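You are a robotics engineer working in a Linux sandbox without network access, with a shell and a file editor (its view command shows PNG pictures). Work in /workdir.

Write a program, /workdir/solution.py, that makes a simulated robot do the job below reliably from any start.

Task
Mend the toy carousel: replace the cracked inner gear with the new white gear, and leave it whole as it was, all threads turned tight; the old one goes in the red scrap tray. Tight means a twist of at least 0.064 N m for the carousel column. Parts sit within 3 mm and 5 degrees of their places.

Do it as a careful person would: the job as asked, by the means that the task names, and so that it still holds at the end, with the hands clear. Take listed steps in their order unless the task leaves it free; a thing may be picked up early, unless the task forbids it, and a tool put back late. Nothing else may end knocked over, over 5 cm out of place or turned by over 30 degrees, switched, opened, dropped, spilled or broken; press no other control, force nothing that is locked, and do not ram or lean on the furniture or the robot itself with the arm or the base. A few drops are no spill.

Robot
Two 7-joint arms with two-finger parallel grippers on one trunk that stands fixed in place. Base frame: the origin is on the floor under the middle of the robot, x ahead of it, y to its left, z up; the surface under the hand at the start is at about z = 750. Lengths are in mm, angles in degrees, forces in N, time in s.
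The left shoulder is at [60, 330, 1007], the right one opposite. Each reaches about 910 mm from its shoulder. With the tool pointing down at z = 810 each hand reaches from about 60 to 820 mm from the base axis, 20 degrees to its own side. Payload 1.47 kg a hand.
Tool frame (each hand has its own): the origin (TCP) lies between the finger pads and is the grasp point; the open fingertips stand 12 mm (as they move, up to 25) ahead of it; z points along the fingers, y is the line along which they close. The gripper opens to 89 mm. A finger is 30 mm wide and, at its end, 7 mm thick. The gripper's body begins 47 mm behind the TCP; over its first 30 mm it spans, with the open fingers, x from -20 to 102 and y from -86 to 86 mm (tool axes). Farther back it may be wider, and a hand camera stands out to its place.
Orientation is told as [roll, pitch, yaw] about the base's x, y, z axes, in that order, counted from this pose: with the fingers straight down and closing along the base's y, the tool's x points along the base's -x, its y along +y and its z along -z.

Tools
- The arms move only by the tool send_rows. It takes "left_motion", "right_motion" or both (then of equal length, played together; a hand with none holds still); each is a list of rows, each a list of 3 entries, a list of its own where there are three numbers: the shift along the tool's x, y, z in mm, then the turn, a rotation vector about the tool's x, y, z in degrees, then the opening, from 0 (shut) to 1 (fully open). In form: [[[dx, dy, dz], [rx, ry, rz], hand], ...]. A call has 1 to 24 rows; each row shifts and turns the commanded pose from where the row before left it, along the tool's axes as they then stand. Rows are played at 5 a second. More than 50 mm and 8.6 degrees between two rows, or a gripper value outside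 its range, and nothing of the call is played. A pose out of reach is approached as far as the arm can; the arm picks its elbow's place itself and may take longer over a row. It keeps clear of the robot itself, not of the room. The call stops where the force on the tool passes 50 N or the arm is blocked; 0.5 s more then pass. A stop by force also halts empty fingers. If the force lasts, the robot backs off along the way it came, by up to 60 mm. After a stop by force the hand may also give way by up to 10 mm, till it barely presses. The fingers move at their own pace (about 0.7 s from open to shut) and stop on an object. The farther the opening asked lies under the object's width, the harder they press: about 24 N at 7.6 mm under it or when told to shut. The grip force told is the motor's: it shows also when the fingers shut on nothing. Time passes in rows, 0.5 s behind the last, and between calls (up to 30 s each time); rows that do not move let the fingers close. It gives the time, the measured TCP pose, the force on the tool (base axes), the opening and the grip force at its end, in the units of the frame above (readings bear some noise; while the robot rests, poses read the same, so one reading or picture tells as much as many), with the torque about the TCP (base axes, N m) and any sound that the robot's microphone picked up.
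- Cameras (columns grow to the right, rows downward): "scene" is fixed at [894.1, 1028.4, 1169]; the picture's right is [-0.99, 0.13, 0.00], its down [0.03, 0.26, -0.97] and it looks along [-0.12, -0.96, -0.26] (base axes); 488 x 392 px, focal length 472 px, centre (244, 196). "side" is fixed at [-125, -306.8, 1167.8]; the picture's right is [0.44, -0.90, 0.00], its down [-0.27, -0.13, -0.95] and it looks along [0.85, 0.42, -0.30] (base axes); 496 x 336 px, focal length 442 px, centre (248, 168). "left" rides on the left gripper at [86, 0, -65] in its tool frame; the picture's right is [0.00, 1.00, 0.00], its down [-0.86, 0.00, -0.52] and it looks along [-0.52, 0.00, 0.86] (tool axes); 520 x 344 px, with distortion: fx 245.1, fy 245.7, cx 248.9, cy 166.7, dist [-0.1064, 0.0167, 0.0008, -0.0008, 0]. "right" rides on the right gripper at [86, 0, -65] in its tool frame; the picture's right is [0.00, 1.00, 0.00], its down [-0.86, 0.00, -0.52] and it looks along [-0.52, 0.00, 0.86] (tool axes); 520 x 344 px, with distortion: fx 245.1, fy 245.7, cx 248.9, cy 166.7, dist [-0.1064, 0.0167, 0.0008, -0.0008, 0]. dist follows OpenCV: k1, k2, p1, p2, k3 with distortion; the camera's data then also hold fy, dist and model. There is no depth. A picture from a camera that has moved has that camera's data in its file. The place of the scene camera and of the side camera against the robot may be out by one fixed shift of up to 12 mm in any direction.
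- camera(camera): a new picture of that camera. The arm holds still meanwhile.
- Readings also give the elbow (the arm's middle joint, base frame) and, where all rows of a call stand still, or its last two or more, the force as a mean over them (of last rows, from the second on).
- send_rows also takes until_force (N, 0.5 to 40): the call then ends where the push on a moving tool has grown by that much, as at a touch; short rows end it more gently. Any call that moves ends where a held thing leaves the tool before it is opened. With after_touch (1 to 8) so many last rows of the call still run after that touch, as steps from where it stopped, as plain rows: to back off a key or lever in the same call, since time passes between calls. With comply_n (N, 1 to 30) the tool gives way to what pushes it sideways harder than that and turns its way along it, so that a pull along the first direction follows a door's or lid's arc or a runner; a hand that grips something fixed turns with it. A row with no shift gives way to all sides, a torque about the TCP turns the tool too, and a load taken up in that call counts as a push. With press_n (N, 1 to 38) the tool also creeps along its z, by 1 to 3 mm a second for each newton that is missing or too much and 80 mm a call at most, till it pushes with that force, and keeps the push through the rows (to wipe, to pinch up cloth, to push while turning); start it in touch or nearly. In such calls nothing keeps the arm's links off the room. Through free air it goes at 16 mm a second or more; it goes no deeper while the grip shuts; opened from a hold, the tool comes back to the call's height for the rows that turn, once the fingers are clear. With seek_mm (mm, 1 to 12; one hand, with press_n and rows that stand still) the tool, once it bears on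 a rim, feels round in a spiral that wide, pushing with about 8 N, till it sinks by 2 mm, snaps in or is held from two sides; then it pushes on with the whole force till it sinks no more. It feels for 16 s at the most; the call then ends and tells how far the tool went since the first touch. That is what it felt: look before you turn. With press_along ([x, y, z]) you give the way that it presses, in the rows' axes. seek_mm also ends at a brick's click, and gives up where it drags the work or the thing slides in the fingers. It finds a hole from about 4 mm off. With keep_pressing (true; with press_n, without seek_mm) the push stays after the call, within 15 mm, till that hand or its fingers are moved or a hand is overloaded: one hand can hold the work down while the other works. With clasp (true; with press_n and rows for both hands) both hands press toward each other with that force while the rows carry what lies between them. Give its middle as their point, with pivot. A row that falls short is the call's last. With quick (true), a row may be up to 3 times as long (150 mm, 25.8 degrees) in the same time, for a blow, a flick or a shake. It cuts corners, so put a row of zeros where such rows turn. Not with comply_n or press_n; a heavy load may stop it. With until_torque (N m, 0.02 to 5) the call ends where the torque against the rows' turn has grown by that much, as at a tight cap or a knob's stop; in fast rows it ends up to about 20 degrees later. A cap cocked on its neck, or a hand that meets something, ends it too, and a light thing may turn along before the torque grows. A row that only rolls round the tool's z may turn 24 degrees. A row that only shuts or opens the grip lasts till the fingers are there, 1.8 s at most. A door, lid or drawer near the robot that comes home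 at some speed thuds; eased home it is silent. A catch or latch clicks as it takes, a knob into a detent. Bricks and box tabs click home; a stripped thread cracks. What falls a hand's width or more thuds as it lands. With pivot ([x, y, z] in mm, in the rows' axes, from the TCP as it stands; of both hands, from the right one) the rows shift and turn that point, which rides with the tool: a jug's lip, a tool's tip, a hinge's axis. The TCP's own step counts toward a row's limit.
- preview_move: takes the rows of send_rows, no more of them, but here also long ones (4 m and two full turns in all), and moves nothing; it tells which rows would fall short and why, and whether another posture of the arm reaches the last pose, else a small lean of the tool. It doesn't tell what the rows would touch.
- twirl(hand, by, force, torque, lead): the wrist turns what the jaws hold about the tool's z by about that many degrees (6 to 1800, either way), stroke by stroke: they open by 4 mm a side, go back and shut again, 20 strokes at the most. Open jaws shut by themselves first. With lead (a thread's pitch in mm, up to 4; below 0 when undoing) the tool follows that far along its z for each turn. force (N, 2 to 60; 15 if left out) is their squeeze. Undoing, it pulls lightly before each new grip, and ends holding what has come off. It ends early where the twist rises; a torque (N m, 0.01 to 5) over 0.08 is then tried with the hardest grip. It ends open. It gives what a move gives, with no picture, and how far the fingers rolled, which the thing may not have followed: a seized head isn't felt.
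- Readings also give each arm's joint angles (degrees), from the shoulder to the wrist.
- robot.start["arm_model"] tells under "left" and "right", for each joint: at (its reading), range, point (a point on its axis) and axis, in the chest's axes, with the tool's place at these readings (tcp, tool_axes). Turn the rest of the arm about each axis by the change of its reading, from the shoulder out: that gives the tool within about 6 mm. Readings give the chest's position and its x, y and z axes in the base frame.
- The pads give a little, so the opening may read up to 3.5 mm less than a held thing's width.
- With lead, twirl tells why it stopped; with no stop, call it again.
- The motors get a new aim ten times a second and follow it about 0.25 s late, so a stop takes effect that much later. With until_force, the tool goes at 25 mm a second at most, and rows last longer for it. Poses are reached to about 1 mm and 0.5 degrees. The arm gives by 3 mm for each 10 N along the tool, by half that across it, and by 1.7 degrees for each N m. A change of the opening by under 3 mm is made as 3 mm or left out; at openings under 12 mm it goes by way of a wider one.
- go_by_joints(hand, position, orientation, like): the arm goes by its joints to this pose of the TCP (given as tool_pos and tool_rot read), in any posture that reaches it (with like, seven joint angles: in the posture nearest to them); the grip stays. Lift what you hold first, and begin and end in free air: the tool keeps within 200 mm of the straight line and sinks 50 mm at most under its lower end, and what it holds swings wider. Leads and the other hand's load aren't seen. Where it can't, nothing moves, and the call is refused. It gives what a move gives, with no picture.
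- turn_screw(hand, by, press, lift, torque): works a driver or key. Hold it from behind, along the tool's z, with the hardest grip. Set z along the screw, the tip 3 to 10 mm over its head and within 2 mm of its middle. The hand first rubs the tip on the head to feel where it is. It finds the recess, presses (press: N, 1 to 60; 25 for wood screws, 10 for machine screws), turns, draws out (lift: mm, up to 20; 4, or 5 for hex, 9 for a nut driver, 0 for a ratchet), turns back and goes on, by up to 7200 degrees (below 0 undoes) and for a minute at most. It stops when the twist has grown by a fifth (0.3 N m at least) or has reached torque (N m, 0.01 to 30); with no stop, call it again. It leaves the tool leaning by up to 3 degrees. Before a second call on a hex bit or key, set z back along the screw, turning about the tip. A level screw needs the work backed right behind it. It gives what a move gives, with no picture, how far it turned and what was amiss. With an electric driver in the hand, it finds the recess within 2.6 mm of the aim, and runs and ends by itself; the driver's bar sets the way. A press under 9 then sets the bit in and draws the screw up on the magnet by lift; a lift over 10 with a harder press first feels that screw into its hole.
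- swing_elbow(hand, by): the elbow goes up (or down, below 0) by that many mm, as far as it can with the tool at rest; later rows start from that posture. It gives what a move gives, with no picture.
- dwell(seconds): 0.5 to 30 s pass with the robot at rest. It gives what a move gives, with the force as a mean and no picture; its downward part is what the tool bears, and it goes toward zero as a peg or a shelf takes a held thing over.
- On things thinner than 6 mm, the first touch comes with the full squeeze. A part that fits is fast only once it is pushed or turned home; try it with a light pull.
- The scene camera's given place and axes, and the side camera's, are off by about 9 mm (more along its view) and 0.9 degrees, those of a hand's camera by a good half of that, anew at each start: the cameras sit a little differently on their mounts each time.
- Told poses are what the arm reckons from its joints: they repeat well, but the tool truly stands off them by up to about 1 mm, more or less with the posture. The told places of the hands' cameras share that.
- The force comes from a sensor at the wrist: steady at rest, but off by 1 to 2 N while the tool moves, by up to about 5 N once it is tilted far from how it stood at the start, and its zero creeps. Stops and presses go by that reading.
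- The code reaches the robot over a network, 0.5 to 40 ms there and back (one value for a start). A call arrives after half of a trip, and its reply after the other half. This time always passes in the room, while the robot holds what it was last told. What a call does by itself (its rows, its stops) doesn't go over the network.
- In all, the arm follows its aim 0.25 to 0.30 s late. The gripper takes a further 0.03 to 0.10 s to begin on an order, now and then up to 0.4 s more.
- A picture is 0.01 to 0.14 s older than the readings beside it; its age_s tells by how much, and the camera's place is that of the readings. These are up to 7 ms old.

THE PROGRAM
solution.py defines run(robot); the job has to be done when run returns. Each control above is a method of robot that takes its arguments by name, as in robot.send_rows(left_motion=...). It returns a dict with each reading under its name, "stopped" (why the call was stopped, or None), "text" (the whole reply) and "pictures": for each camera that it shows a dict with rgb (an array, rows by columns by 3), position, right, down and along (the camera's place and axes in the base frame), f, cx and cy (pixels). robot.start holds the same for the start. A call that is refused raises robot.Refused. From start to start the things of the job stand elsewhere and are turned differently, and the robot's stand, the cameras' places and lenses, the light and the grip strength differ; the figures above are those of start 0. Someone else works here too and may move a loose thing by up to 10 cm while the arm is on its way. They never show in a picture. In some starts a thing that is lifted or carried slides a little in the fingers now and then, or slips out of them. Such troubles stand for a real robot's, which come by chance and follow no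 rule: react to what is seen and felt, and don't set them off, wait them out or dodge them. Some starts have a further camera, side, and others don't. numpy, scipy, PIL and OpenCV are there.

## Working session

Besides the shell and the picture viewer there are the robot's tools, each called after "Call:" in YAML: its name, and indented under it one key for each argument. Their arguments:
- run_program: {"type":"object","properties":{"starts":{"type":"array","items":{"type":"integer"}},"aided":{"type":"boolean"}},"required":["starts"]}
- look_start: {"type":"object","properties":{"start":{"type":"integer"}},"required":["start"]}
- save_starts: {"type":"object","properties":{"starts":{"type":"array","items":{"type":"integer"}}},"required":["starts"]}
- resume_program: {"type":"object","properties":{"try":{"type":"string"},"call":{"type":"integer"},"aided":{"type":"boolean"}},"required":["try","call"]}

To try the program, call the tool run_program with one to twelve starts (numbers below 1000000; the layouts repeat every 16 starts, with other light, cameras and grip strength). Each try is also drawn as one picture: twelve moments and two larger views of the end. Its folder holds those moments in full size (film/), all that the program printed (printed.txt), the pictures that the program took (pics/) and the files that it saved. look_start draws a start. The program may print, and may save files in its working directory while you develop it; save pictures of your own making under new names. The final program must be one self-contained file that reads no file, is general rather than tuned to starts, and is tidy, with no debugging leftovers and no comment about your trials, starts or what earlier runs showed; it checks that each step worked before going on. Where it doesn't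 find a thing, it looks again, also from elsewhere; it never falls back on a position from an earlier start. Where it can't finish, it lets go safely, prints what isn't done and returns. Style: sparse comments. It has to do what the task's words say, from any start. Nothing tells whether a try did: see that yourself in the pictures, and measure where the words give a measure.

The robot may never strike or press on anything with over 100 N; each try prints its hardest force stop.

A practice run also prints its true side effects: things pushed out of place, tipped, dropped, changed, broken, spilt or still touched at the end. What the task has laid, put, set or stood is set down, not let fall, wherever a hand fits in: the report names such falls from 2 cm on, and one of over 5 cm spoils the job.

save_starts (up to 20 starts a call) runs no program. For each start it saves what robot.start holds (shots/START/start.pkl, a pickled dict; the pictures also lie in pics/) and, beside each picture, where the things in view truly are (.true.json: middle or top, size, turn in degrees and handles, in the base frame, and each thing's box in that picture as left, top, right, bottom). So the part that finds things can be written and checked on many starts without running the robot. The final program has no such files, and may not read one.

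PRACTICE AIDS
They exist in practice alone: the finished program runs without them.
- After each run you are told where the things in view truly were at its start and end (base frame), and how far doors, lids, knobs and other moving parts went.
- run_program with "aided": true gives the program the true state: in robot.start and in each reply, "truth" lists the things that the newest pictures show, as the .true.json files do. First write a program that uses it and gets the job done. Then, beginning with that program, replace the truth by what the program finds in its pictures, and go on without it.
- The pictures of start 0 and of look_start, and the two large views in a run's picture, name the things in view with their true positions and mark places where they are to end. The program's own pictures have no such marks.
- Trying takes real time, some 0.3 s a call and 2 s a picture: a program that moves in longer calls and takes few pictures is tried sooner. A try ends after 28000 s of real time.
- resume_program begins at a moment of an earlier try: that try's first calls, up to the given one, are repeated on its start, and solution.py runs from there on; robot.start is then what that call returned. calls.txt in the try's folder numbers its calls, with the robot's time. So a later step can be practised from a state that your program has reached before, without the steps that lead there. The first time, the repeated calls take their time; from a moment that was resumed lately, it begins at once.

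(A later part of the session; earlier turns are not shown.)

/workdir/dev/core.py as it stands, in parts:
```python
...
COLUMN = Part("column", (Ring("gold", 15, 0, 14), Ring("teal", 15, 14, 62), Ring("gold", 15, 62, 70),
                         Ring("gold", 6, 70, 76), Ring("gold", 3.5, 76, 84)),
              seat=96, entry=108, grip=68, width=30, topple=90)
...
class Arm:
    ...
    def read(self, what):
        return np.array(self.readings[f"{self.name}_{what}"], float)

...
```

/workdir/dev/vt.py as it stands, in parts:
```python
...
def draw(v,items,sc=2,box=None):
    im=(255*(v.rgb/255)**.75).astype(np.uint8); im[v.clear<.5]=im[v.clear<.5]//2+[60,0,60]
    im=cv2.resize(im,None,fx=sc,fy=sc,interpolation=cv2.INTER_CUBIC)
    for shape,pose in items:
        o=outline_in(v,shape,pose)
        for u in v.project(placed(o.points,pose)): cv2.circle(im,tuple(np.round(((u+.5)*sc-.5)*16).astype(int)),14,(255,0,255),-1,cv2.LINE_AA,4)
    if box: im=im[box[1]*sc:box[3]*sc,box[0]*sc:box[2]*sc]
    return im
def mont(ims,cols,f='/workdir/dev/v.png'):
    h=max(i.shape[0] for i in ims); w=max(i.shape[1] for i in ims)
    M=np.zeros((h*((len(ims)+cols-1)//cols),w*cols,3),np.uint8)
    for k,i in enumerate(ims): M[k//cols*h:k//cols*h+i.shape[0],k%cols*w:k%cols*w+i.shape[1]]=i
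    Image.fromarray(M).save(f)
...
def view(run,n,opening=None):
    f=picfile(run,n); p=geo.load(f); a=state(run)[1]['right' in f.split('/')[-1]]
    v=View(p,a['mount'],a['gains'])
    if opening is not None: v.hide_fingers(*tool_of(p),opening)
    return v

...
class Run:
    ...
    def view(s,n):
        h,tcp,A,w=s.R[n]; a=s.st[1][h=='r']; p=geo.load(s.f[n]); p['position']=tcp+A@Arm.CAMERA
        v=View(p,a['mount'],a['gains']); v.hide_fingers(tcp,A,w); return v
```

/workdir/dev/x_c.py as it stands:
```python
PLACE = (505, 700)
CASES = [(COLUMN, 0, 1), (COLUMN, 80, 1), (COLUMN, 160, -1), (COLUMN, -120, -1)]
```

```bash
cd /workdir && cat src/c_view.py src/d_scene.py; cat dev/tail.py; cat dev/mkdev.py
```

```text
# ---------------------------------------------------------------- pictures

class View:
    """A picture with its camera's model, corrected by `mount` (shift and turn in the camera's axes)."""

    def __init__(self, picture, mount=np.zeros(6), gains=np.ones(3)):
        self.picture = picture
        self.rgb = np.asarray(picture["rgb"], np.float32)[..., :3]
        self.focal = np.array([picture["f"], picture.get("fy") or picture["f"]])
        self.centre = np.array([picture["cx"], picture["cy"]])
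        self.lens = list(picture.get("dist", np.zeros(5)))
        self.aim(mount)
        self.clear = np.pad(np.ones(np.subtract(self.rgb.shape[:2], 6), np.float32), 3)
        self.light = (self.rgb / 255) ** 2.2
        self.tint(gains)

    def aim(self, mount):
        told = np.array([self.picture[k] for k in ("right", "down", "along")], float).T
        self.eye = np.array(self.picture["position"], float) + told @ mount[:3]
        self.axes = told @ Rotation.from_rotvec(mount[3:6], degrees=True).as_matrix()
        return self

    def tint(self, gains):
        smooth = cv2.GaussianBlur(self.rgb, (0, 0), 0.7) * np.float32(gains)
        self.hue, _, self.value = cv2.split(cv2.cvtColor(smooth, cv2.COLOR_RGB2HSV))
        self.saturation = (self.value - smooth.min(2)) / (self.value + 6)
        self.paints = {}

    def paint(self, name):
        """How much each pixel looks like this paint, from 0 to 1."""
        if name not in self.paints:
            if name in HUES:
                middle, spread, blur, least = HUES[name]
                match = ramp(abs(wrap(self.hue - middle)), spread + blur, spread)
                match = match * ramp(self.saturation, least / 2, least)
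            elif name in ("white", "grey"):
                match = ramp(self.saturation, 0.24, 0.12)
                if name == "white":
                    match = match * ramp(self.value / (ndimage.grey_erosion(self.value, 15) + 1), 0.7, 1.3)
            elif name == "teal":
                match = np.maximum(ramp(abs(self.hue - 170), 110, 85), ramp(self.saturation, 0.3, 0.1) * 0.7)
                match = match * (1 - self.paint("blue"))
            elif name == "bore":
                match = ramp(self.value / (ndimage.grey_closing(self.value, 25) + 1), 0.8, 0.5)
            else:
                match = np.zeros_like(self.value)
            self.paints[name] = match.astype(np.float32)
        return self.paints[name]

    def project(self, points):
        local = (points - self.eye) @ self.axes
        depth = np.maximum(local[..., 2], 1.0)
        x, y = local[..., 0] / depth, local[..., 1] / depth
        k1, k2, p1, p2, k3 = self.lens
        r2 = x * x + y * y
        near = np.minimum(r2, 2.5)
        scale = 1 + near * (k1 + near * (k2 + near * k3))
        u = x * scale + 2 * p1 * x * y + p2 * (near + 2 * x * x)
        v = y * scale + 2 * p2 * x * y + p1 * (near + 2 * y * y)
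        return np.clip(np.stack([u, v], -1) * self.focal + self.centre, -3000, 3000)

    def sample(self, image, pixels):
        flat = pixels.reshape(-1, pixels.shape[-2], 2).astype(np.float32)
        return cv2.remap(image, flat, None, cv2.INTER_LINEAR).reshape(pixels.shape[:-1] + image.shape[2:])

    def hide(self, points):
        """Leave out what lies behind the hull of these points."""
        hull = cv2.convexHull(np.round(self.project(points)).astype(np.int32))
        cv2.fillConvexPoly(self.clear, hull, 0)
        cv2.polylines(self.clear, [hull], True, 0, 4)

    def hide_fingers(self, tcp, axes, opening):
        # each block has two ends: half its width, its thickness, its place along the tool
        for block in (((12, 9, 25), (12, 9, -15)), ((17, 16, 6), (17, 16, -25)), ((22, 22, -16), (22, 50, -48))):
            for side in (-1, 1):
                corners = [(x, side * (opening / 2 + y), z)
                           for half, thick, z in block for x in (-half, half) for y in (0, thick)]
                self.hide(np.array(corners) @ axes.T + tcp)

    def hide_part(self, part, pose):
        angles = np.arange(0, 360, 10.0)
        for ring in part.shape:
            rims = np.vstack([circle(ring.outer + 1, z, angles) for z in (ring.low, ring.high)])
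            self.hide(placed(rims + (ring.x, ring.y, 0), pose))


# middle hue, half width, soft margin, least saturation
HUES = {"red": (357, 9, 6, 0.4), "wood": (39, 10, 4, 0.2), "gold": (44, 14, 15, 0.35), "tan": (46, 12, 10, 0.3),
        "yellow": (52, 9, 4, 0.25), "green": (132, 45, 27, 0.16), "blue": (215, 14, 10, 0.35),
        "pure teal": (185, 11, 9, 0.3)}


WARM = ("gold", "yellow", "")
KIN = {"yellow": "gold"}


def outline_in(view, shape, pose):
    eye = (view.eye - pose[:3]) @ pose_axes(pose)
    return canopy_outline(eye) if shape is CANOPY.shape else outline_of(shape, eye)


def paint_lead(view, outline, pixels):
    """How much more these pixels (..., point, 2) look like each point's paint ahead than the one behind."""
    lead = np.zeros(pixels.shape[:-1], np.float32)
    for name in set(outline.ahead) | set(outline.behind):
        sign = (outline.ahead == name).astype(np.float32) - (outline.behind == name)
        if name:
            lead[..., sign != 0] += sign[sign != 0] * view.sample(view.paint(name), pixels[..., sign != 0, :])
    return lead


def likeness(view, outline, pose, shifts, gap):
    """How well the outline fits the picture's paints and edges at each sideways shift, from 0 to 1."""
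    moves = np.pad(shifts, ((0, 0), (0, 1)))[:, None]
    pixels = [view.project(placed(outline.points + side * gap * outline.across, pose) + moves)
              for side in (3, 1, -1, -3)]
    ahead, behind = pixels[1:3]
    colours = np.stack([view.sample(view.rgb, each) for each in pixels])
    steps = norm(np.diff(colours, axis=0)) / (norm(colours[1:3]).mean(0) + 20)
    edge = np.clip((steps[1] - (steps[0] + steps[2]) / 2) / 0.08, -1, 1)
    for side, names in ((ahead, outline.ahead), (behind, outline.behind)):
        for name in set(names) - {"", "bore", "grey"}:
            edge[:, names == name] *= view.sample(view.paint(KIN.get(name, name)), side[:, names == name])
    contrast = np.clip(paint_lead(view, outline, ahead) - paint_lead(view, outline, behind), -1, 1)
    telling = ~(np.isin(outline.ahead, WARM) & np.isin(outline.behind, WARM))
    match = np.where(telling, (contrast + edge) / 2, edge)
    clear = view.sample(view.clear, ahead) * view.sample(view.clear, behind)
    return (match * clear).sum(1) / np.maximum(clear.sum(1), 0.4 * len(telling) + 1)


def edge_marks(view, outline, pose, span):
    """The picture's edges next to the outline: the points kept, their pixels and their normals."""
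    pixels = view.project(placed(outline.points, pose))
    normal = view.project(placed(outline.points + 0.1 * outline.across, pose)) - pixels
    normal /= norm(normal)[:, None] + 1e-9
    steps = np.arange(-span - 2.5, span + 2.6, 0.5)
    line = pixels + steps[:, None, None] * normal
    profile = sum(view.sample(view.light, line + side * normal[:, ::-1] * (1, -1)) for side in (-1, 0, 1)) / 3
    slope = norm(profile[7:-3] - profile[3:-7]) / (norm(profile).mean(0) + 0.003)
    lead = paint_lead(view, outline, line)
    weight = 0.12 + np.clip(lead[10:] - lead[:-10], -0.1, 1)
    padded = np.pad(slope, ((1, 1), (0, 0)), constant_values=9)
    peak = (slope >= padded[2:]) & (slope >= padded[:-2]) & (slope > 0.12)
    score = peak * np.sqrt(slope) * weight
    best, each = score.argmax(0), np.arange(len(pixels))
    before, top, after = (padded[best + k, each] for k in range(3))
    offset = steps[5:-5][best] + 0.25 * (before - after) / np.minimum(before - 2 * top + after, -1e-6)
    marks = pixels + offset[:, None] * normal
    keep = (score[best, each] > 0.04) & (view.sample(view.clear, marks) > 0.9)
    return outline.points[keep], marks[keep], normal[keep]


def misses(view, marks, pose):
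    points, pixels, normal = marks
    return ((view.project(placed(points, pose)) - pixels) * normal).sum(1)


# The ways in which a pose may differ from the guess, one to a row.
STANDING = np.diag([20, 20, 0.3, 0, 0, 0])[:3]
LOOSE = np.diag([10, 10, 6, 0, 4, 4])[[0, 1, 2, 4, 5]]


def refine(view, shape, guess, slack=STANDING):
    """Fit the shape to the picture's edges; gives the pose and how alike they are then."""
    if shape is CANOPY.shape or MOTOR in shape:
        slack = np.vstack([slack, [0, 0, 0, 10, 0, 0]])
    if tipped(guess):
        slack = np.vstack([slack, np.array([0, 0, 0, 0, -guess[5], guess[4]]) / 5])
    change, pose = np.zeros(len(slack)), guess
    for span in (5, 3, 2):
        outline = outline_in(view, shape, pose)
        marks = edge_marks(view, outline, pose, span) if len(outline.points) > 8 else ((),)
        if len(marks[0]) < 10:
            return pose, 0.0
        change = least_squares(lambda c: np.r_[soften(misses(view, marks, guess + c @ slack), span / 4), c],
                               change, x_scale=1 / np.maximum(norm(slack), 1), max_nfev=25).x
        pose = guess + change @ slack
    if tipped(guess):
        pose[4:] *= lean(guess) / lean(pose)
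    gap = max(1.2, norm(view.eye - pose[:3]) / 130)
    return pose, likeness(view, outline, pose, np.zeros((1, 2)), gap)[0]


def soften(errors, scale):
    return np.sign(errors) * np.sqrt(np.log1p((errors / scale) ** 2))


def matches(view, shape, guess, radius, slack=STANDING):
    """The refined fits within `radius` of the guess with their scores, the best first."""
    candidates = []
    rim = circle(max(30, shape[0].outer), 20, np.arange(0, 360, 30.0))
    for tile in grid(guess, radius + 24, 50):
        pose = np.r_[tile, guess[2:]]
        if view.sample(view.clear, view.project(placed(rim, pose))).any():
            candidates.append(best_shift(view, shape, pose, min(radius, 25)))
    candidates.sort(key=lambda c: -c[1])
    fits = [refine(view, shape, pose, slack) for pose, score in candidates[:5] if score > 0.6 * candidates[0][1] > 0]
    return sorted(fits, key=lambda fit: -fit[1]) or [(guess, 0.0)]


def spot(view, shape, guess, radius, slack=STANDING):
    return matches(view, shape, guess, radius, slack)[0]


def height_over(view, shape, pose, most):
    """How much higher than this pose the shape stands on the same upright axis, and how well it fits there."""
    slack = np.diag([0.3, 0.3, 10, 0, 0, 0])[:3]
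    fits = [refine(view, shape, pose + (0, 0, up, 0, 0, 0), slack) for up in range(0, int(most) + 4, 4)]
    found, score = max(fits, key=lambda fit: fit[1])
    return found[2] - pose[2], score


def still_there(view, shape, pose):
    """Whether what little shows of a mostly hidden shape is where it was."""
    outline = outline_in(view, shape, pose)
    outline = outline.only(view.sample(view.clear, view.project(placed(outline.points, pose))) > 0.9)
    if len(outline.points) < 10:
        return False
    shifts = grid(np.zeros(2), 8, 1)
    scores = likeness(view, outline, pose, shifts, 1.5)
    return scores[norm(shifts) < 2.5].max() > max(0.22, 0.85 * scores.max())


def best_shift(view, shape, pose, half):
    shifts = grid(np.zeros(2), half, 2.5 if half > 8 else 1.25)
    if shape is CANOPY.shape:
        waves = stripe_waves(view, np.pad(shifts, ((0, 0), (0, 1))) + pose[:3])
        best = abs(waves).argmax()
        yaw = pose[3] + wrap(np.degrees(np.angle(waves[best])) / 6 - 15 - pose[3], 60)
        return np.r_[pose[:2] + shifts[best], pose[2], yaw, pose[4:]], abs(waves[best])
    outline = outline_in(view, shape, pose)
    if len(outline.points) < 8:
        return pose, 0.0
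    scores = likeness(view, outline.only(slice(None, None, 1 + len(outline.points) // 120)), pose, shifts,
                      2.2 if half > 8 else 1.4)
    return np.r_[pose[:2] + shifts[scores.argmax()], pose[2:]], scores.max()


def stripe_waves(view, feet):
    """The six-fold swing of red around a canopy with its foot at each of these places."""
    angles = np.arange(0, 360, 7.5)
    rings = np.vstack([circle(r, ROOF_RIM + (80 - r) * ROOF_SLOPE, angles) for r in (32, 52, 73)])
    pixels = view.project(feet[:, None] + rings)
    swing = (view.sample(view.paint("red"), pixels) - view.sample(view.paint("white"), pixels))
    swing *= view.sample(view.clear, pixels)
    return swing @ np.tile(np.exp(6j * np.radians(angles)), 3) / len(rings) * np.pi / 2


def find_canopy(views):
    """The best place for the canopy on the whole carousel in any of these views, and how striped it is."""
    feet = np.pad(grid(np.array([500.0, 0.0]), 900, 8), ((0, 0), (0, 1)), constant_values=TABLE + CANOPY.seat)
    feet = feet[(feet[:, 0] > 100) & (feet[:, 0] < 950)]
    strength = [np.concatenate([abs(stripe_waves(view, batch)) for batch in np.array_split(feet, 12)])
                for view in views]
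    strength = np.max(strength, axis=0)
    return feet[strength.argmax(), :2], strength.max()


def calibrate(views, poses):
    """The hand camera's mounting error and the canopy's pose that best explain its fits in all views."""
    sets = [(view, edge_marks(view, outline_in(view, CANOPY.shape, pose), pose, 2), pose[3])
            for view, pose in zip(views, poses)]

    def errors(x):
        pose = np.r_[x[6:10], 0, 0]
        each = [misses(view.aim(x[:6]), marks, pose + (0, 0, 0, 60 * round((yaw - poses[0][3]) / 60), 0, 0))
                for view, marks, yaw in sets]
        return np.concatenate(each + [x[:6] / (20, 20, 30, 2, 2, 2), [x[8] - TABLE - CANOPY.seat]])

    x = least_squares(errors, np.r_[np.zeros(6), poses[0][:4]], loss="soft_l1", f_scale=0.5).x
    x = least_squares(errors, x, loss="cauchy", f_scale=0.5).x
    return x[:6], np.r_[x[6:10], 0, 0], np.median(abs(errors(x)))


def white_balance(views, pose):
    angles = pose[3] + 45 + 60 * np.arange(6.0)
    points = np.vstack([circle(r, ROOF_RIM + (80 - r) * ROOF_SLOPE, angles) for r in range(40, 76, 7)]) + pose[:3]
    colours = np.vstack([view.sample(view.rgb, view.project(points)) for view in views])
    colours = colours[(colours.min(1) > 50) & (colours.max(1) < 245)]
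    if len(colours) < 10:
        return np.ones(3)
    return np.clip((1.02, 1, 0.93) / np.median(colours / colours[:, 1:2], axis=0), 0.8, 1.25)


def horse_yaw(view, pose):
    """The bearing of one of the four horses on the platform, and how plainly they show."""
    angles = np.arange(0, 360, 3.0)
    rings = np.stack([circle(HORSE_RADIUS + out, 28, angles) for out in (-3, 0, 3)])
    pixels = view.project(rings + pose[:3])
    clear = view.sample(view.clear, pixels).mean(0)
    horse = 1 - view.sample(view.paint("gold"), pixels).mean(0)
    horse, clear = ((x * clear).reshape(4, -1).sum(0) for x in (horse, 1))
    wave = (horse / (clear + 0.1)) @ np.exp(4j * np.radians(angles[:30])) / 30
    return np.degrees(np.angle(wave)) / 4, abs(wave)


class TableMap:
    """What the views show in the plane of the table top."""
    STEP = 4.0

    def __init__(self, views, centre, half=560):
        side = 2 * int(half // self.STEP) + 1
        self.cells = grid(centre, half, self.STEP).reshape(side, side, 2)
        self.views = views

    def seen(self, view, image, z):
        pixels = view.project(np.pad(self.cells, ((0, 0), (0, 0), (0, 1)), constant_values=z))
        return view.sample(image, pixels), view.sample(view.clear, pixels) > 0.9

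    def bare(self):
        """Cells that are smooth wood in some view and nothing else, but for glare, in any; and the cells seen."""
        wood, other, rough, seen = np.zeros((4,) + self.cells.shape[:2])
        for view in self.views:
            tinted = (abs(view.hue - 40) < 13) & (view.saturation < 0.78)
            is_wood = tinted & (view.saturation > 0.4)
            usual = np.median(view.value[is_wood]) if is_wood.any() else 255
            is_wood |= tinted & (view.saturation > 0.24) & (view.value > usual)
            glare = (view.saturation < 0.4) & (tinted | (view.value > 0.9 * usual))
            level = np.log(view.value + 15)
            detail = ndimage.maximum_filter(abs(level - cv2.GaussianBlur(level, (0, 0), 2)), 5)
            kinds, clear = self.seen(view, np.float32(np.dstack([is_wood, ~is_wood & ~glare, detail > 0.075])), TABLE)
            for count, kind in zip((wood, other, rough), np.moveaxis(kinds, -1, 0)):
                count += clear & (kind > 0.5)
            seen += clear
        taken = ndimage.binary_opening((other > 0) | (wood == 0) | (rough > seen / 2), np.ones((2, 2)))
        patches, _ = ndimage.label(taken)
        return ~taken | (np.bincount(patches.ravel())[patches] < 25), seen > 0

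    def measure(self, known):
        """Work out the room around each cell and where the clutter is, given circles that aren't clutter."""
        bare, seen = self.bare()
        for xy, radius in known:
            bare |= norm(self.cells - xy) < radius
        self.room = ndimage.distance_transform_edt(bare) * self.STEP
        tops, _ = ndimage.label(self.room > 12)
        top = tops == np.bincount(tops[tops > 0]).argmax()
        hull = cv2.convexHull(np.argwhere(top)[:, ::-1].astype(np.int32))
        self.own_top = cv2.fillConvexPoly(np.zeros(top.shape, np.uint8), hull, 1) > 0
        self.clutter = self.cells[self.own_top & ndimage.binary_opening(~bare & seen, iterations=4)]

    def is_open(self, xy):
        """Whether a part could stand here: on the table and not in the clutter."""
        near = norm(self.cells - xy[:2]) < 10
        return (self.room[near] > 0).any()

    def trays(self, paint):
        """The middle and yaw of each patch of this paint with a tray's size and shape, the likeliest first."""
        seen = [self.seen(view, view.paint(paint), TABLE + 12) for view in self.views]
        share = sum(match * clear for match, clear in seen) / (sum(clear for _, clear in seen) + 1e-3)
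        patches, count = ndimage.label(ndimage.binary_opening(ndimage.binary_fill_holes(share > 0.5), iterations=4))
        found = []
        for k in range(1, count + 1):
            cells = self.cells[patches == k].astype(np.float32)
            middle, sides, yaw = cv2.minAreaRect(cells)
            short, long = np.sort(sides) + self.STEP
            flaw = abs(short - 102) + abs(long - 112) + 150 * abs(0.95 - len(cells) * self.STEP ** 2 / (short * long))
            if flaw < 70:
                found.append((flaw, np.array(middle), yaw))
        return [place for _, *place in sorted(found, key=lambda f: f[0])]




# ================= development only =================
import time as _time, pickle as _pickle, traceback as _tb, base64 as _b64, zlib as _zlib, io as _io
_F = open('log.txt', 'w', buffering=1)
_T = open('truth.txt', 'w', buffering=1)
def L(*a): print(*a, file=_F)
def f1(v, n=1): return '[' + ' '.join(f'{x:.{n}f}' for x in np.ravel(v)) + ']'
_NAMES = {'carousel base': BASE, 'white gear': NEW_GEAR, 'carousel cover': COVER, 'horse platform': PLATFORM, 'striped canopy': CANOPY,
          'carousel column': COLUMN, 'scrap tray': TRAY, 'red scrap tray': TRAY, 'blue spares dish': DISH}
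_ALL = {p.name: p for p in (BASE, OLD_GEAR, NEW_GEAR, WHEEL, COVER, PLATFORM, COLUMN, CANOPY, TRAY, DISH)}
def _part(name):
    if name in _NAMES: return _NAMES[name]
    if 'cracked' in name: return OLD_GEAR
    if 'wheel' in name and 'rear' not in name and 'front' not in name: return WHEEL
class Spy:
    def __init__(s, robot, n0=0):
        s.r = robot; s.start = robot.start; s.Refused = robot.Refused; s.n = n0; s.truth = {}; s.job = None; s.fresh = set(); s.names = set()
    def __getattr__(s, name):
        def call(**k):
            r = getattr(s.r, name)(**k); s.n += 1
            h = 'left' if 'left_motion' in k else 'right' if 'right_motion' in k else k.get('hand', k.get('camera', 'left'))
            if h not in ('left', 'right'): h = 'left'
            rows = k.get(h + '_motion')
            o = ' '.join(f'{a}={b}' for a, b in k.items() if 'motion' not in a and a not in ('press_along', 'camera'))
            g = lambda a: r.get(h + '_' + a, np.nan)
            snd = [l for l in r['text'].split('\n') if any(w in l.lower() for w in ('sound', 'heard', 'micro', 'short', 'thud', 'click', 'crack ', 'cracks'))]
            if name == 'camera':
                L(f'#{s.n} pic {h}')
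                s.fresh = set()
                for t in r.get('truth', []):
                    p = _part(t['name'])
                    if p and 'centre' in t: s.truth[p] = t; s.fresh.add(p)
                    elif t['name'] not in s.names: s.names.add(t['name']); L('  other', t['name'])
                j = s.job
                _T.write(repr((s.n, {p.name: s.truth[p] for p in s.fresh}, r.get(h + '_grip_width'), j.load.part.name if j and j.load else None)) + '\n')
                if j and j.load and j.load.part in s.fresh:
                    t = s.truth[j.load.part]; p = j.load_pose(); A = j.arm.axes
                    mid = placed(np.array([0, 0, (63 if j.load.part is PLATFORM else j.load.part.height) / 2]), p)
                    L(f'   INHAND {j.load.part.name} true-model(tool) {f1((np.array(t["centre"]) - mid) @ A)} tilt {t.get("tilt")} model lean {lean(p):.1f}')
            else:
                L(f'#{s.n} t{r["time_s"]:.0f} {name if name != "send_rows" else ""}{h[0]}{len(rows) if rows else ""} {o} p{f1(g("tool_pos"))} r{f1(g("tool_rot"))} F{f1(g("force"))} T{f1(g("ft_torque"), 3)} w{g("grip_width")} f{g("finger_force")}',
                  ('STOP ' + r['stopped'].split('): ')[-1][:90].replace('the force on the tool changed by as much', 'TOUCH')) if r['stopped'] else '', ' | '.join(snd)[:200])
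                if name == 'twirl': L(r['text'][:500])
            return r
        return call
def _wrap(name):
    f = getattr(Job, name)
    def g(self, *a, **k):
        L(f'> {name}', *[x.name for x in a if isinstance(x, (Part, Arm))])
        return f(self, *a, **k)
    setattr(Job, name, g)
for _n in ('find_carousel calibrate hover grasp set_down scrap regrip unscrew tighten fetch line_up slide_on search back_off stow '
           'recover give_up inspect visit snug column_holds visit_tray stand_up').split():
    if hasattr(Job, _n): _wrap(_n)
_see = Job.see
def _see2(self, view, part, radius, *a, **k):
    before = self.pose[part].copy(); ok = _see(self, view, part, radius, *a, **k); p = self.pose[part]; t = SPY.truth.get(part) if part in SPY.fresh else None
    L(f'   see {part.name} {ok} {f1(p[:4])} moved {norm(p[:2] - before[:2]):.1f}', f'ERR {f1(p[:2] - t["centre"][:2])} true {t["centre"]} yaw {t.get("yaw")} tilt {t.get("tilt")}' if t else '')
    return ok
Job.see = _see2
_ho = height_over
def height_over(*a):
    r = _ho(*a); L(f'   drop {SLIDE - r[0]:.1f} match {r[1]:.2f}' if a[3] == SLIDE + 2 else f'   height_over {r[0]:.1f} score {r[1]:.2f}'); return r
_still = still_there
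def still_there(*a):
    r = _still(*a); L('   still_there', r); return r
_matches = matches
def matches(view, shape, guess, radius, *a, **k):
    r = _matches(view, shape, guess, radius, *a, **k)
    if radius > 130: L('     matches', *[f'{f1(p[:3], 0)} {s:.2f}' for p, s in r])
    return r
_spot = spot
def spot(view, shape, guess, radius, *a, **k):
    t = _time.process_time(); r = _spot(view, shape, guess, radius, *a, **k); L(f'     spot {shape[0].paint} r{radius} {f1(r[0])} score {r[1]:.2f} {_time.process_time() - t:.1f}s'); return r
class _P(_pickle.Pickler):
    def persistent_id(s, o):
        if isinstance(o, Part): return 'P' + o.name
        if isinstance(o, Spy): return 'S'
        if isinstance(o, View): return 'V'
    def reducer_override(s, o):
        if isinstance(o, type) and o.__name__ in ('Job', 'Arm', 'Load', 'TableMap'): return str, ('CLS' + o.__name__,)
        return NotImplemented
def _state(job):
    def conv(o):
        if isinstance(o, Part): return ('PART', o.name)
        if isinstance(o, Arm): return ('ARM', o.name)
        if isinstance(o, (Load, TableMap)): return ('OBJ', type(o).__name__, conv({k: v for k, v in vars(o).items() if k != 'views'}))
        if isinstance(o, dict): return {conv(k): conv(v) for k, v in o.items()}
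        if isinstance(o, list): return [conv(v) for v in o]
        if isinstance(o, set): return {conv(v) for v in o}
        return o
    return (conv({k: v for k, v in vars(job).items() if k not in ('start_views', 'arms', 'robot', 'steps')}),
            [{k: v for k, v in vars(a).items() if k not in ('robot', 'readings')} for a in job.arms])
def _restore(job, state):
    def conv(o):
        if isinstance(o, tuple) and o and isinstance(o[0], str):
            if o[0] == 'PART': return _ALL[o[1]]
            if o[0] == 'ARM': return job.arms[o[1] == 'right']
            if o[0] == 'OBJ':
                x = object.__new__(globals()[o[1]]); vars(x).update(conv(o[2])); return x
        if isinstance(o, dict): return {conv(k): conv(v) for k, v in o.items()}
        if isinstance(o, list): return [conv(v) for v in o]
        if isinstance(o, set): return {conv(v) for v in o}
        return o
    vars(job).update(conv(state[0]))
    for a, d in zip(job.arms, state[1]): vars(a).update(d)
def snap(job, tag):
    L(f'=== {tag} at call {SPY.n}')
    open(f'state_{SPY.n}.bin', 'wb').write(_zlib.compress(_pickle.dumps((SPY.n, tag, _state(job)))))
_insist = Job.insist
_SKIP = [None]
def _insist2(self, step, part):
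    tag = f'{step.__name__ if step.__name__ != "g" else "scrap"} {part.name}'
    if _SKIP[0] and _SKIP[0] != tag: return
    _SKIP[0] = None
    snap(self, tag)
    return _insist(self, step, part)
Job.insist = _insist2
_print = print
_COUNT = [0]
MAXMIS = 4
def print(*a, **k):
    if 'file' not in k:
        _print('PRINT', *a, file=_F)
        if 'again' in str(a[0]):
            _COUNT[0] += 1
            if _COUNT[0] > MAXMIS: raise SystemError('dev limit: ' + a[0])
    _print(*a, **k)
_init = Job.__init__
def _init2(self, robot):
    _init(self, robot); SPY.job = self
    if RESUME:
        SPY.n, _SKIP[0], state = _pickle.loads(_zlib.decompress(_b64.b64decode(RESUME)))
        _restore(self, state); self.survey = lambda: None
Job.__init__ = _init2
_run = run
def run(robot):
    global SPY
    SPY = Spy(robot)
    if RESUME and 'arm_model' not in robot.start: robot.start['arm_model'] = {n: {'point': [[60, y, 0]]} for n, y in (('left', 330), ('right', -330))}
    if RESUME: robot.start.setdefault('pictures', {})
    try:
        (EXPERIMENT if 'EXPERIMENT' in globals() else _run)(SPY)
    except Exception:
        L(_tb.format_exc()); _print(_tb.format_exc()[-120:])
# usage: mkdev.py [state file|-] [extra file]
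import sys,glob,base64
core=''.join(open(f).read() for f in sorted(glob.glob('/workdir/src/*.py')))
open('/workdir/dev/core.py','w').write(core)
st=sys.argv[1] if len(sys.argv)>1 else '-'
r=repr(base64.b64encode(open(st,'rb').read()).decode()) if st!='-' else 'None'
ex=''.join(open(f).read() for f in sys.argv[2:])
open('/workdir/solution.py','w').write(core+open('/workdir/dev/tail.py').read()+f'RESUME = {r}\n'+ex)
compile(open('/workdir/solution.py').read(),'s','exec')
```

```bash
cd /workdir && python dev/mkdev.py runs/022_start49/state_343.bin dev/x_tip.py dev/x_c.py && cat dev/sumx.py
```

```text
import re,sys
L=open(sys.argv[1]+'/log.txt').read().split('\n')
out=[];best=None
for l in L:
    if 'matches' in l:
        for m in re.finditer(r'(\[.*?\]) (\S+)',l):
            if best is None: best=[]
            best.append((float(m[2]),m[1]))
        continue
    if best: out.append('M '+str(sorted(best)[::-1][:4])); best=None
    if l.startswith(('===','LAID','DONE','PRINT','   INHAND')) or l.startswith('   see') and 'False' in l or 'STOP' in l and 'TOUCH' not in l or 'out of reach' in l: out.append(l[:170])
print('\n'.join(out[:int(sys.argv[2]) if len(sys.argv)>2 else 60]))
```

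Call:
resume_program:
  try: "022_start49"
  call: 343
  aided: true

```text
start 49: the program ran to its end; ended at 970 s after 357 calls; force stops 0; side effects: none; picture: runs/026_start49/film.png
truly, at the start (base frame, mm): carousel base middle [479.0, 370.0, 804.0], turned -72.0 degrees; white gear middle [476.0, 582.0, 766.0], turned -85.0 degrees; carousel cover middle [479.0, 370.0, 799.0], turned -72.0 degrees; horse platform middle [479.0, 370.0, 855.0], turned -72.0 degrees; striped canopy middle [479.0, 370.0, 941.0], turned -72.0 degrees; carousel column middle [479.0, 370.0, 888.0], turned -72.0 degrees; scrap tray top [532.0, 147.0, 754.0], turned -79.0 degrees; blue spares dish middle [476.0, 582.0, 759.0], turned -85.0 degrees; red scrap tray middle [532.0, 147.0, 759.0], turned -79.0 degrees; artificial plant middle [683.0, 484.0, 781.0], turned -129.0 degrees; plush flower middle [692.0, 351.0, 768.0]
truly, at the end (base frame, mm): carousel base middle [479.0, 370.0, 804.0], turned -73.0 degrees; blue drive wheel middle [479.0, 370.0, 797.0], turned -68.0 degrees; carousel cover middle [478.0, 370.0, 799.0], turned -72.0 degrees; horse platform middle [382.0, 50.0, 781.0], turned -87.0 degrees; striped canopy middle [704.0, 195.0, 782.0], turned -90.0 degrees; carousel column middle [543.0, 707.0, 792.0], turned 27.0 degrees; cracked inner gear middle [533.0, 147.0, 766.0], turned -22.0 degrees; scrap tray top [532.0, 147.0, 754.0], turned -79.0 degrees; blue spares dish middle [476.0, 582.0, 759.0], turned -85.0 degrees; carousel leaflet middle [719.0, 766.0, 883.0], turned -90.0 degrees; artificial plant middle [683.0, 484.0, 781.0], turned -129.0 degrees; orange t-shirt middle [488.0, 1038.0, 771.0], its own corners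 (two of the hem, then the upper outer ends) [[427.0, 959.0, 752.0], [477.0, 974.0, 772.0], [582.0, 959.0, 753.0], [451.0, 1131.0, 751.0]], the middle of its top edge [575.0, 1009.0, 758.0], 27% lying open; plush puppy middle [840.0, 481.0, 768.0]; plush flower middle [692.0, 351.0, 768.0]; tub lid middle [958.0, 606.0, 854.0], turned -90.0 degrees; striped plush pig middle [784.0, 349.0, 776.0]
truly, parts that move: drive stick turns from 0 (shut) to 25 (open) degrees: -0 at the start, -0 to -0 on the way, -0 at the end; light button slides from 0 (shut) to 3 (open) mm: -0 at the start, -0 to -0 on the way, -0 at the end
```

```bash
cd /workdir && python dev/sumx.py runs/026_start49 90; tail -5 runs/026_start49/log.txt
```

```text
=== case column 0 1
LAID [452.4 657.1 768.4 142.5 -57.3 69.4]
M [(0.47, '[453 657 765]'), (0.47, '[453 657 765]'), (0.39, '[468 647 750]'), (0.38, '[537 643 765]')]
   INHAND column true-model(tool) [1.7 -0.2 -0.4] tilt 0 model lean 0.2
DONE [543.0 707.7 749.6 -2.7 0.0 0.0]
=== case column 80 1
LAID [538.7 642.0 767.3 78.9 -78.3 -44.6]
M [(0.79, '[527 618 750]'), (0.7, '[528 635 750]'), (0.63, '[538 642 765]'), (0.61, '[539 640 765]')]
   see column False [591.7 632.5 765.0 0.0] moved 0.0 ERR [72.7 -46.5] true [519.0, 679.0, 765.0] yaw -150.0 tilt 90
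   see column False [550.1 571.1 765.0 0.0] moved 0.0 ERR [31.1 -107.9] true [519.0, 679.0, 765.0] yaw -150.0 tilt 90
   see column False [539.3 642.7 764.0 0.0] moved 0.0 ERR [20.3 -36.3] true [519.0, 679.0, 765.0] yaw -150.0 tilt 90
M [(0.71, '[527 616 750]'), (0.63, '[539 643 765]'), (0.63, '[539 643 765]'), (0.62, '[539 643 765]')]
   see column False [547.9 573.8 765.0 0.0] moved 0.0 ERR [28.9 -105.2] true [519.0, 679.0, 765.0] yaw -150.0 tilt 90
   see column False [539.4 642.6 764.3 0.0] moved 0.0 ERR [20.4 -36.4] true [519.0, 679.0, 765.0] yaw -150.0 tilt 90
M [(0.71, '[527 615 750]'), (0.64, '[539 642 765]'), (0.64, '[539 642 765]'), (0.63, '[540 643 765]')]
   see column False [546.4 646.3 765.1 0.0] moved 0.0 ERR [27.4 -32.7] true [519.0, 679.0, 765.0] yaw -150.0 tilt 90
   INHAND column true-model(tool) [1.0 0.4 -0.2] tilt 0 model lean 0.2
DONE [542.7 707.9 749.7 -82.1 0.0 0.0]
=== case column 160 -1
LAID [568.7 723.2 768.4 79.8 30.7 -84.5]
M [(0.6, '[570 720 765]'), (0.55, '[571 719 765]'), (0.45, '[573 721 750]'), (0.4, '[585 555 750]')]
   INHAND column true-model(tool) [0.5 0.6 0.1] tilt 0 model lean 0.2
DONE [543.2 707.8 749.6 -162.6 0.0 0.0]
=== case column -120 -1
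LAID [493.6 767.0 768.9 79.1 88.7 15.4]
M [(0.78, '[496 768 765]'), (0.57, '[498 782 750]'), (0.36, '[509 698 765]'), (0.36, '[498 753 765]')]
   INHAND column true-model(tool) [0.8 -0.3 -0.3] tilt 0 model lean 0.2
DONE [542.7 707.5 749.6 117.3 0.0 0.0]
#699 t970 l1  p[530.6 696.8 860.5] r[0.0 64.9 -142.8] F[0.1 -1.8 -2.5] T[0.310 -0.240 0.220] w47.5 f0.1  
#700 pic left
     spot gold r24 [542.7 707.5 749.6 117.3 0.0 0.0] score 0.83 0.1s
   see column True [542.7 707.5 749.6 117.3] moved 0.5 ERR [-0.3 0.5] true [543.0, 707.0, 792.0] yaw 27.0 tilt 0
DONE [542.7 707.5 749.6 117.3 0.0 0.0]
```

```bash
cd /workdir && awk '/=== case column 80/,/=== case column 160/' runs/026_start49/log.txt | grep -v "matches" | cut -c1-150 | awk '/LAID/{f=1} f' | grep -n -E "pic|see|inspect|spot" | awk 'BEGIN{b=0} /spot/{s=$(NF-1); if(s>b){b=s;l=$0}; next} {if(l)print "   best", l; b=0;l=""; print}' | head -60; cat dev/vt.py
```

```text
8:#460 pic left
9:> inspect column
12:#463 pic left
   best 16:     spot gold r24 [481.7 621.0 765.0 0.0 -33.3 83.6] score 0.14 0.1s
45:   see column False [591.7 632.5 765.0 0.0] moved 0.0 ERR [72.7 -46.5] true [519.0, 679.0, 765.0] yaw -150.0 tilt 90
46:> inspect column
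49:#466 pic left
   best 60:     spot gold r24 [550.1 571.1 765.0 0.0 -86.1 -26.3] score 0.15 0.1s
82:   see column False [550.1 571.1 765.0 0.0] moved 0.0 ERR [31.1 -107.9] true [519.0, 679.0, 765.0] yaw -150.0 tilt 90
83:> inspect column
86:#469 pic left
   best 98:     spot gold r24 [539.5 642.9 764.4 0.0 -77.7 -45.5] score 0.65 0.1s
119:   see column True [539.3 642.8 764.0 0.0] moved 0.3 ERR [20.3 -36.2] true [519.0, 679.0, 765.0] yaw -150.0 tilt 90
123:#473 pic left
   best 135:     spot gold r24 [539.4 642.9 764.5 0.0 -77.9 -45.0] score 0.64 0.1s
156:   see column True [539.3 642.7 764.0 0.0] moved 0.2 ERR [20.3 -36.3] true [519.0, 679.0, 765.0] yaw -150.0 tilt 90
162:#478 pic left
   best 163:     spot gold r24 [536.7 648.8 764.4 0.0 -77.6 -45.7] score 0.23 0.1s
164:   see column False [539.3 642.7 764.0 0.0] moved 0.0 ERR [20.3 -36.3] true [519.0, 679.0, 765.0] yaw -150.0 tilt 90
170:#483 pic left
171:> inspect column
174:#486 pic left
   best 185:     spot gold r24 [547.9 573.8 765.0 0.0 -86.7 -24.1] score 0.16 0.1s
207:   see column False [547.9 573.8 765.0 0.0] moved 0.0 ERR [28.9 -105.2] true [519.0, 679.0, 765.0] yaw -150.0 tilt 90
208:> inspect column
211:#489 pic left
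   best 223:     spot gold r24 [539.1 642.5 764.3 0.0 -78.0 -44.9] score 0.71 0.1s
244:   see column True [539.0 642.4 763.8 0.0] moved 0.2 ERR [20.0 -36.6] true [519.0, 679.0, 765.0] yaw -150.0 tilt 90
248:#493 pic left
   best 260:     spot gold r24 [539.5 642.7 764.6 0.0 -78.0 -44.8] score 0.65 0.1s
281:   see column True [539.4 642.6 764.3 0.0] moved 0.1 ERR [20.4 -36.4] true [519.0, 679.0, 765.0] yaw -150.0 tilt 90
286:#498 pic left
   best 287:     spot gold r24 [536.3 648.7 764.6 0.0 -77.9 -45.1] score 0.26 0.1s
288:   see column False [539.4 642.6 764.3 0.0] moved 0.0 ERR [20.4 -36.4] true [519.0, 679.0, 765.0] yaw -150.0 tilt 90
294:#503 pic left
295:> inspect column
298:#506 pic left
   best 314:     spot gold r24 [590.1 622.7 765.0 0.0 -22.7 -87.1] score 0.13 0.1s
331:   see column False [546.4 646.3 765.1 0.0] moved 0.0 ERR [27.4 -32.7] true [519.0, 679.0, 765.0] yaw -150.0 tilt 90
332:> inspect column
335:#509 pic left
   best 347:     spot gold r24 [539.1 642.6 764.3 0.0 -78.2 -44.5] score 0.72 0.1s
368:   see column True [538.9 642.5 763.8 0.0] moved 0.2 ERR [19.9 -36.5] true [519.0, 679.0, 765.0] yaw -150.0 tilt 90
372:#513 pic left
   best 384:     spot gold r24 [539.4 643.0 764.6 0.0 -77.8 -45.2] score 0.63 0.1s
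405:   see column True [539.3 642.9 764.2 0.0] moved 0.2 ERR [20.3 -36.1] true [519.0, 679.0, 765.0] yaw -150.0 tilt 90
410:#518 pic left
   best 411:     spot gold r24 [540.5 641.7 764.5 0.0 -77.9 -45.1] score 0.52 0.1s
412:   see column True [540.5 641.7 764.5 0.0] moved 1.7 ERR [21.5 -37.3] true [519.0, 679.0, 765.0] yaw -150.0 tilt 90
419:#523 pic left
   best 420:     spot gold r24 [540.6 641.7 764.4 0.0 -77.8 -45.3] score 0.55 0.1s
421:   see column True [540.6 641.7 764.4 0.0] moved 0.1 ERR [21.6 -37.3] true [519.0, 679.0, 765.0] yaw -150.0 tilt 90
425:#527 pic left
   best 426:     spot gold r8 [539.9 641.6 765.0 0.0 -78.0 -44.8] score 0.58 0.1s
427:   see column True [539.9 641.6 765.0 0.0] moved 0.6 ERR [20.9 -37.4] true [519.0, 679.0, 765.0] yaw -150.0 tilt 90
438:#537 pic left
445:#543 pic left
   best 446:     spot gold r24 [542.7 707.9 749.7 -82.1 0.0 0.0] score 0.82 0.1s
447:   see column True [542.7 707.9 749.7 -82.1] moved 0.8 ERR [-0.3 0.9] true [543.0, 707.0, 792.0] yaw 54.0 tilt 0
import sys; sys.path.insert(0,'/workdir/dev')
from core import *
import geo, glob, time
from PIL import Image
np.set_printoptions(precision=2,suppress=True,linewidth=170)
CAMR=np.array([[0,1,0],[-.857,0,-.515],[-.515,0,.857]]).T
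def tool_of(p):
    A=np.array([p[k] for k in('right','down','along')]).T@np.linalg.inv(CAMR)
    return p['position']-A@[86,0,-65],A
def draw(v,items,sc=2,box=None):
    im=(255*(v.rgb/255)**.75).astype(np.uint8); im[v.clear<.5]=im[v.clear<.5]//2+[60,0,60]
    im=cv2.resize(im,None,fx=sc,fy=sc,interpolation=cv2.INTER_CUBIC)
    for shape,pose in items:
        o=outline_in(v,shape,pose)
        for u in v.project(placed(o.points,pose)): cv2.circle(im,tuple(np.round(((u+.5)*sc-.5)*16).astype(int)),14,(255,0,255),-1,cv2.LINE_AA,4)
    if box: im=im[box[1]*sc:box[3]*sc,box[0]*sc:box[2]*sc]
    return im
def mont(ims,cols,f='/workdir/dev/v.png'):
    h=max(i.shape[0] for i in ims); w=max(i.shape[1] for i in ims)
    M=np.zeros((h*((len(ims)+cols-1)//cols),w*cols,3),np.uint8)
    for k,i in enumerate(ims): M[k//cols*h:k//cols*h+i.shape[0],k%cols*w:k%cols*w+i.shape[1]]=i
    Image.fromarray(M).save(f)
import pickle,zlib
def state(run,n=None):
    f=sorted(glob.glob(f'/workdir/runs/{run}/state_*.bin'),key=lambda f:int(f.split('_')[-1][:-4]))
    f=f[-1] if n is None else f'/workdir/runs/{run}/state_{n}.bin'
    return pickle.loads(zlib.decompress(open(f,'rb').read()))[2]
def view(run,n,opening=None):
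    f=picfile(run,n); p=geo.load(f); a=state(run)[1]['right' in f.split('/')[-1]]
    v=View(p,a['mount'],a['gains'])
    if opening is not None: v.hide_fingers(*tool_of(p),opening)
    return v

import re
def picfile(run,n):
    ns=[int(m) for m in re.findall(r'^#(\d+) pic',open(f'/workdir/runs/{run}/log.txt').read(),re.M)]
    fs=sorted((f for f in glob.glob(f'/workdir/runs/{run}/pics/*.png') if '/000_' not in f),key=lambda f:int(f.split('/')[-1].split('_')[0]))
    return fs[len(fs)-len(ns)+ns.index(n)]
def paints(v,names,sc=1):
    return [cv2.resize(np.dstack([(255*v.paint(n)).astype(np.uint8)]*3),None,fx=sc,fy=sc) for n in names]
ALL={p.name:p for p in (BASE,OLD_GEAR,NEW_GEAR,WHEEL,COVER,PLATFORM,COLUMN,CANOPY,TRAY,DISH)}
def truths(run):
    W={}; w=88.7
    for l in open(f'/workdir/runs/{run}/log.txt'):
        m=re.match(r'#(\d+) .* w([\d.]+) f',l)
        if m: w=float(m[2])
        m=re.match(r'#(\d+) pic',l)
        if m: W[int(m[1])]=w
    return [(t[0],t[1],W[t[0]],t[3]) for t in map(eval,open(f'/workdir/runs/{run}/truth.txt'))]
def tpose(t): return upright(t['centre'],t['foot_top_z'][0],t['yaw'])

def readings(run):
    R={}; last={}
    for l in open(f'/workdir/runs/{run}/log.txt'):
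        m=re.match(r'#(\d+) t\d+ \D*?([lr])\d* .*p\[(.*?)\] r\[(.*?)\].* w([\d.]+) f',l)
        if m: last[m[2]]=(np.array(m[3].split(),float),tool_axes(*np.array(m[4].split(),float)),float(m[5]))
        m=re.match(r'#(\d+) pic (\w)',l)
        if m: R[int(m[1])]=(m[2],)+last[m[2]]
    return R
class Run:
    def __init__(s,run):
        s.run=run; s.R=readings(run); s.st=state(run)
        fs=sorted((f for f in glob.glob(f'/workdir/runs/{run}/pics/*.png') if '/000_' not in f),key=lambda f:int(f.split('/')[-1].split('_')[0]))
        s.f=dict(zip(s.R,fs[len(fs)-len(s.R):])); s.T={t[0]:(t[1],t[3]) for t in map(eval,open(f'/workdir/runs/{run}/truth.txt'))}
    def view(s,n):
        h,tcp,A,w=s.R[n]; a=s.st[1][h=='r']; p=geo.load(s.f[n]); p['position']=tcp+A@Arm.CAMERA
        v=View(p,a['mount'],a['gains']); v.hide_fingers(tcp,A,w); return v
```

```bash
cd /workdir && grep -E "^#(47[3-8]|51[4-9]|52[0-7]) " runs/026_start49/log.txt | cut -c1-110; cat > dev/t10.py <<'E'
from vt import *
import vt
vt.state=lambda run,n=None: pickle.loads(zlib.decompress(open('/workdir/runs/022_start49/state_343.bin','rb').read()))[2]
r=Run('026_start49')
pose=np.array([539.4,642.6,764.3,0,-78,-44.8])
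ims=[draw(r.view(n),[(COLUMN.shape,pose)],sc=1) for n in (473,478,518,527)]
mont(ims,2)
E
cd dev && python t10.py
```

```text
#473 pic left
#474 t605 l4  p[518.0 678.8 894.2] r[0.2 -0.3 -61.6] F[0.5 -0.3 -0.1] T[0.040 0.090 0.010] w50.8 f0.0  
#475 t606 l1  p[508.3 695.2 881.9] r[0.1 0.2 -59.8] F[0.0 -0.1 0.2] T[0.020 0.010 0.010] w50.8 f0.1  
#476 t607 l4  p[509.4 695.6 830.6] r[0.1 -25.2 -60.1] F[0.3 0.5 0.3] T[-0.030 0.080 -0.040] w50.8 f0.0  
#477 t608 l1  p[509.3 695.5 830.5] r[0.1 -25.2 -60.1] F[0.7 0.4 0.2] T[-0.040 0.110 -0.050] w50.8 f0.1  
#478 pic left
#514 t700 l4  p[518.3 678.9 893.8] r[0.1 -0.1 -61.6] F[0.0 -0.1 0.7] T[0.020 0.010 0.020] w50.8 f0.1  
#515 t701 l1  p[509.2 695.6 882.4] r[0.0 -0.1 -59.9] F[0.0 -0.3 0.2] T[0.050 0.010 0.020] w50.8 f0.0  
#516 t702 l4  p[508.3 696.1 830.4] r[0.3 -24.9 -60.0] F[0.8 0.6 0.2] T[-0.050 0.140 -0.060] w50.8 f0.0  
#517 t703 l1  p[508.6 696.1 830.9] r[0.4 -24.9 -60.1] F[1.0 0.6 0.3] T[-0.060 0.170 -0.070] w50.8 f0.0  
#518 pic left
#519 t704 l4  p[508.6 695.5 882.3] r[0.0 0.1 -59.7] F[0.4 0.1 0.6] T[-0.010 0.070 0.010] w50.8 f0.0  
#520 t705 l1  p[509.8 694.3 882.5] r[-0.1 0.1 -59.7] F[0.3 0.2 0.7] T[-0.030 0.050 0.010] w50.8 f0.0  
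#521 t707 l4  p[510.5 695.1 831.2] r[0.2 -24.9 -60.2] F[0.7 0.5 0.4] T[-0.030 0.120 -0.050] w50.8 f0.1  
#522 t707 l1  p[510.5 694.9 831.3] r[0.2 -24.9 -60.2] F[0.8 0.4 0.5] T[-0.010 0.140 -0.050] w50.8 f0.2  
#523 pic left
#524 t708 l1  p[509.6 693.9 830.2] r[0.2 -24.9 -60.2] F[0.5 0.3 0.4] T[0.000 0.090 -0.030] w50.8 f0.1  
#525 t711 l11 until_force=4 p[509.5 693.9 781.2] r[-0.4 -25.0 -59.5] F[0.6 0.4 0.4] T[-0.020 0.110 -0.040] w50
#526 t712 l1  p[509.5 693.9 781.4] r[-0.4 -25.0 -59.5] F[0.7 0.3 0.4] T[-0.010 0.130 -0.040] w50.8 f0.0  
#527 pic left
```

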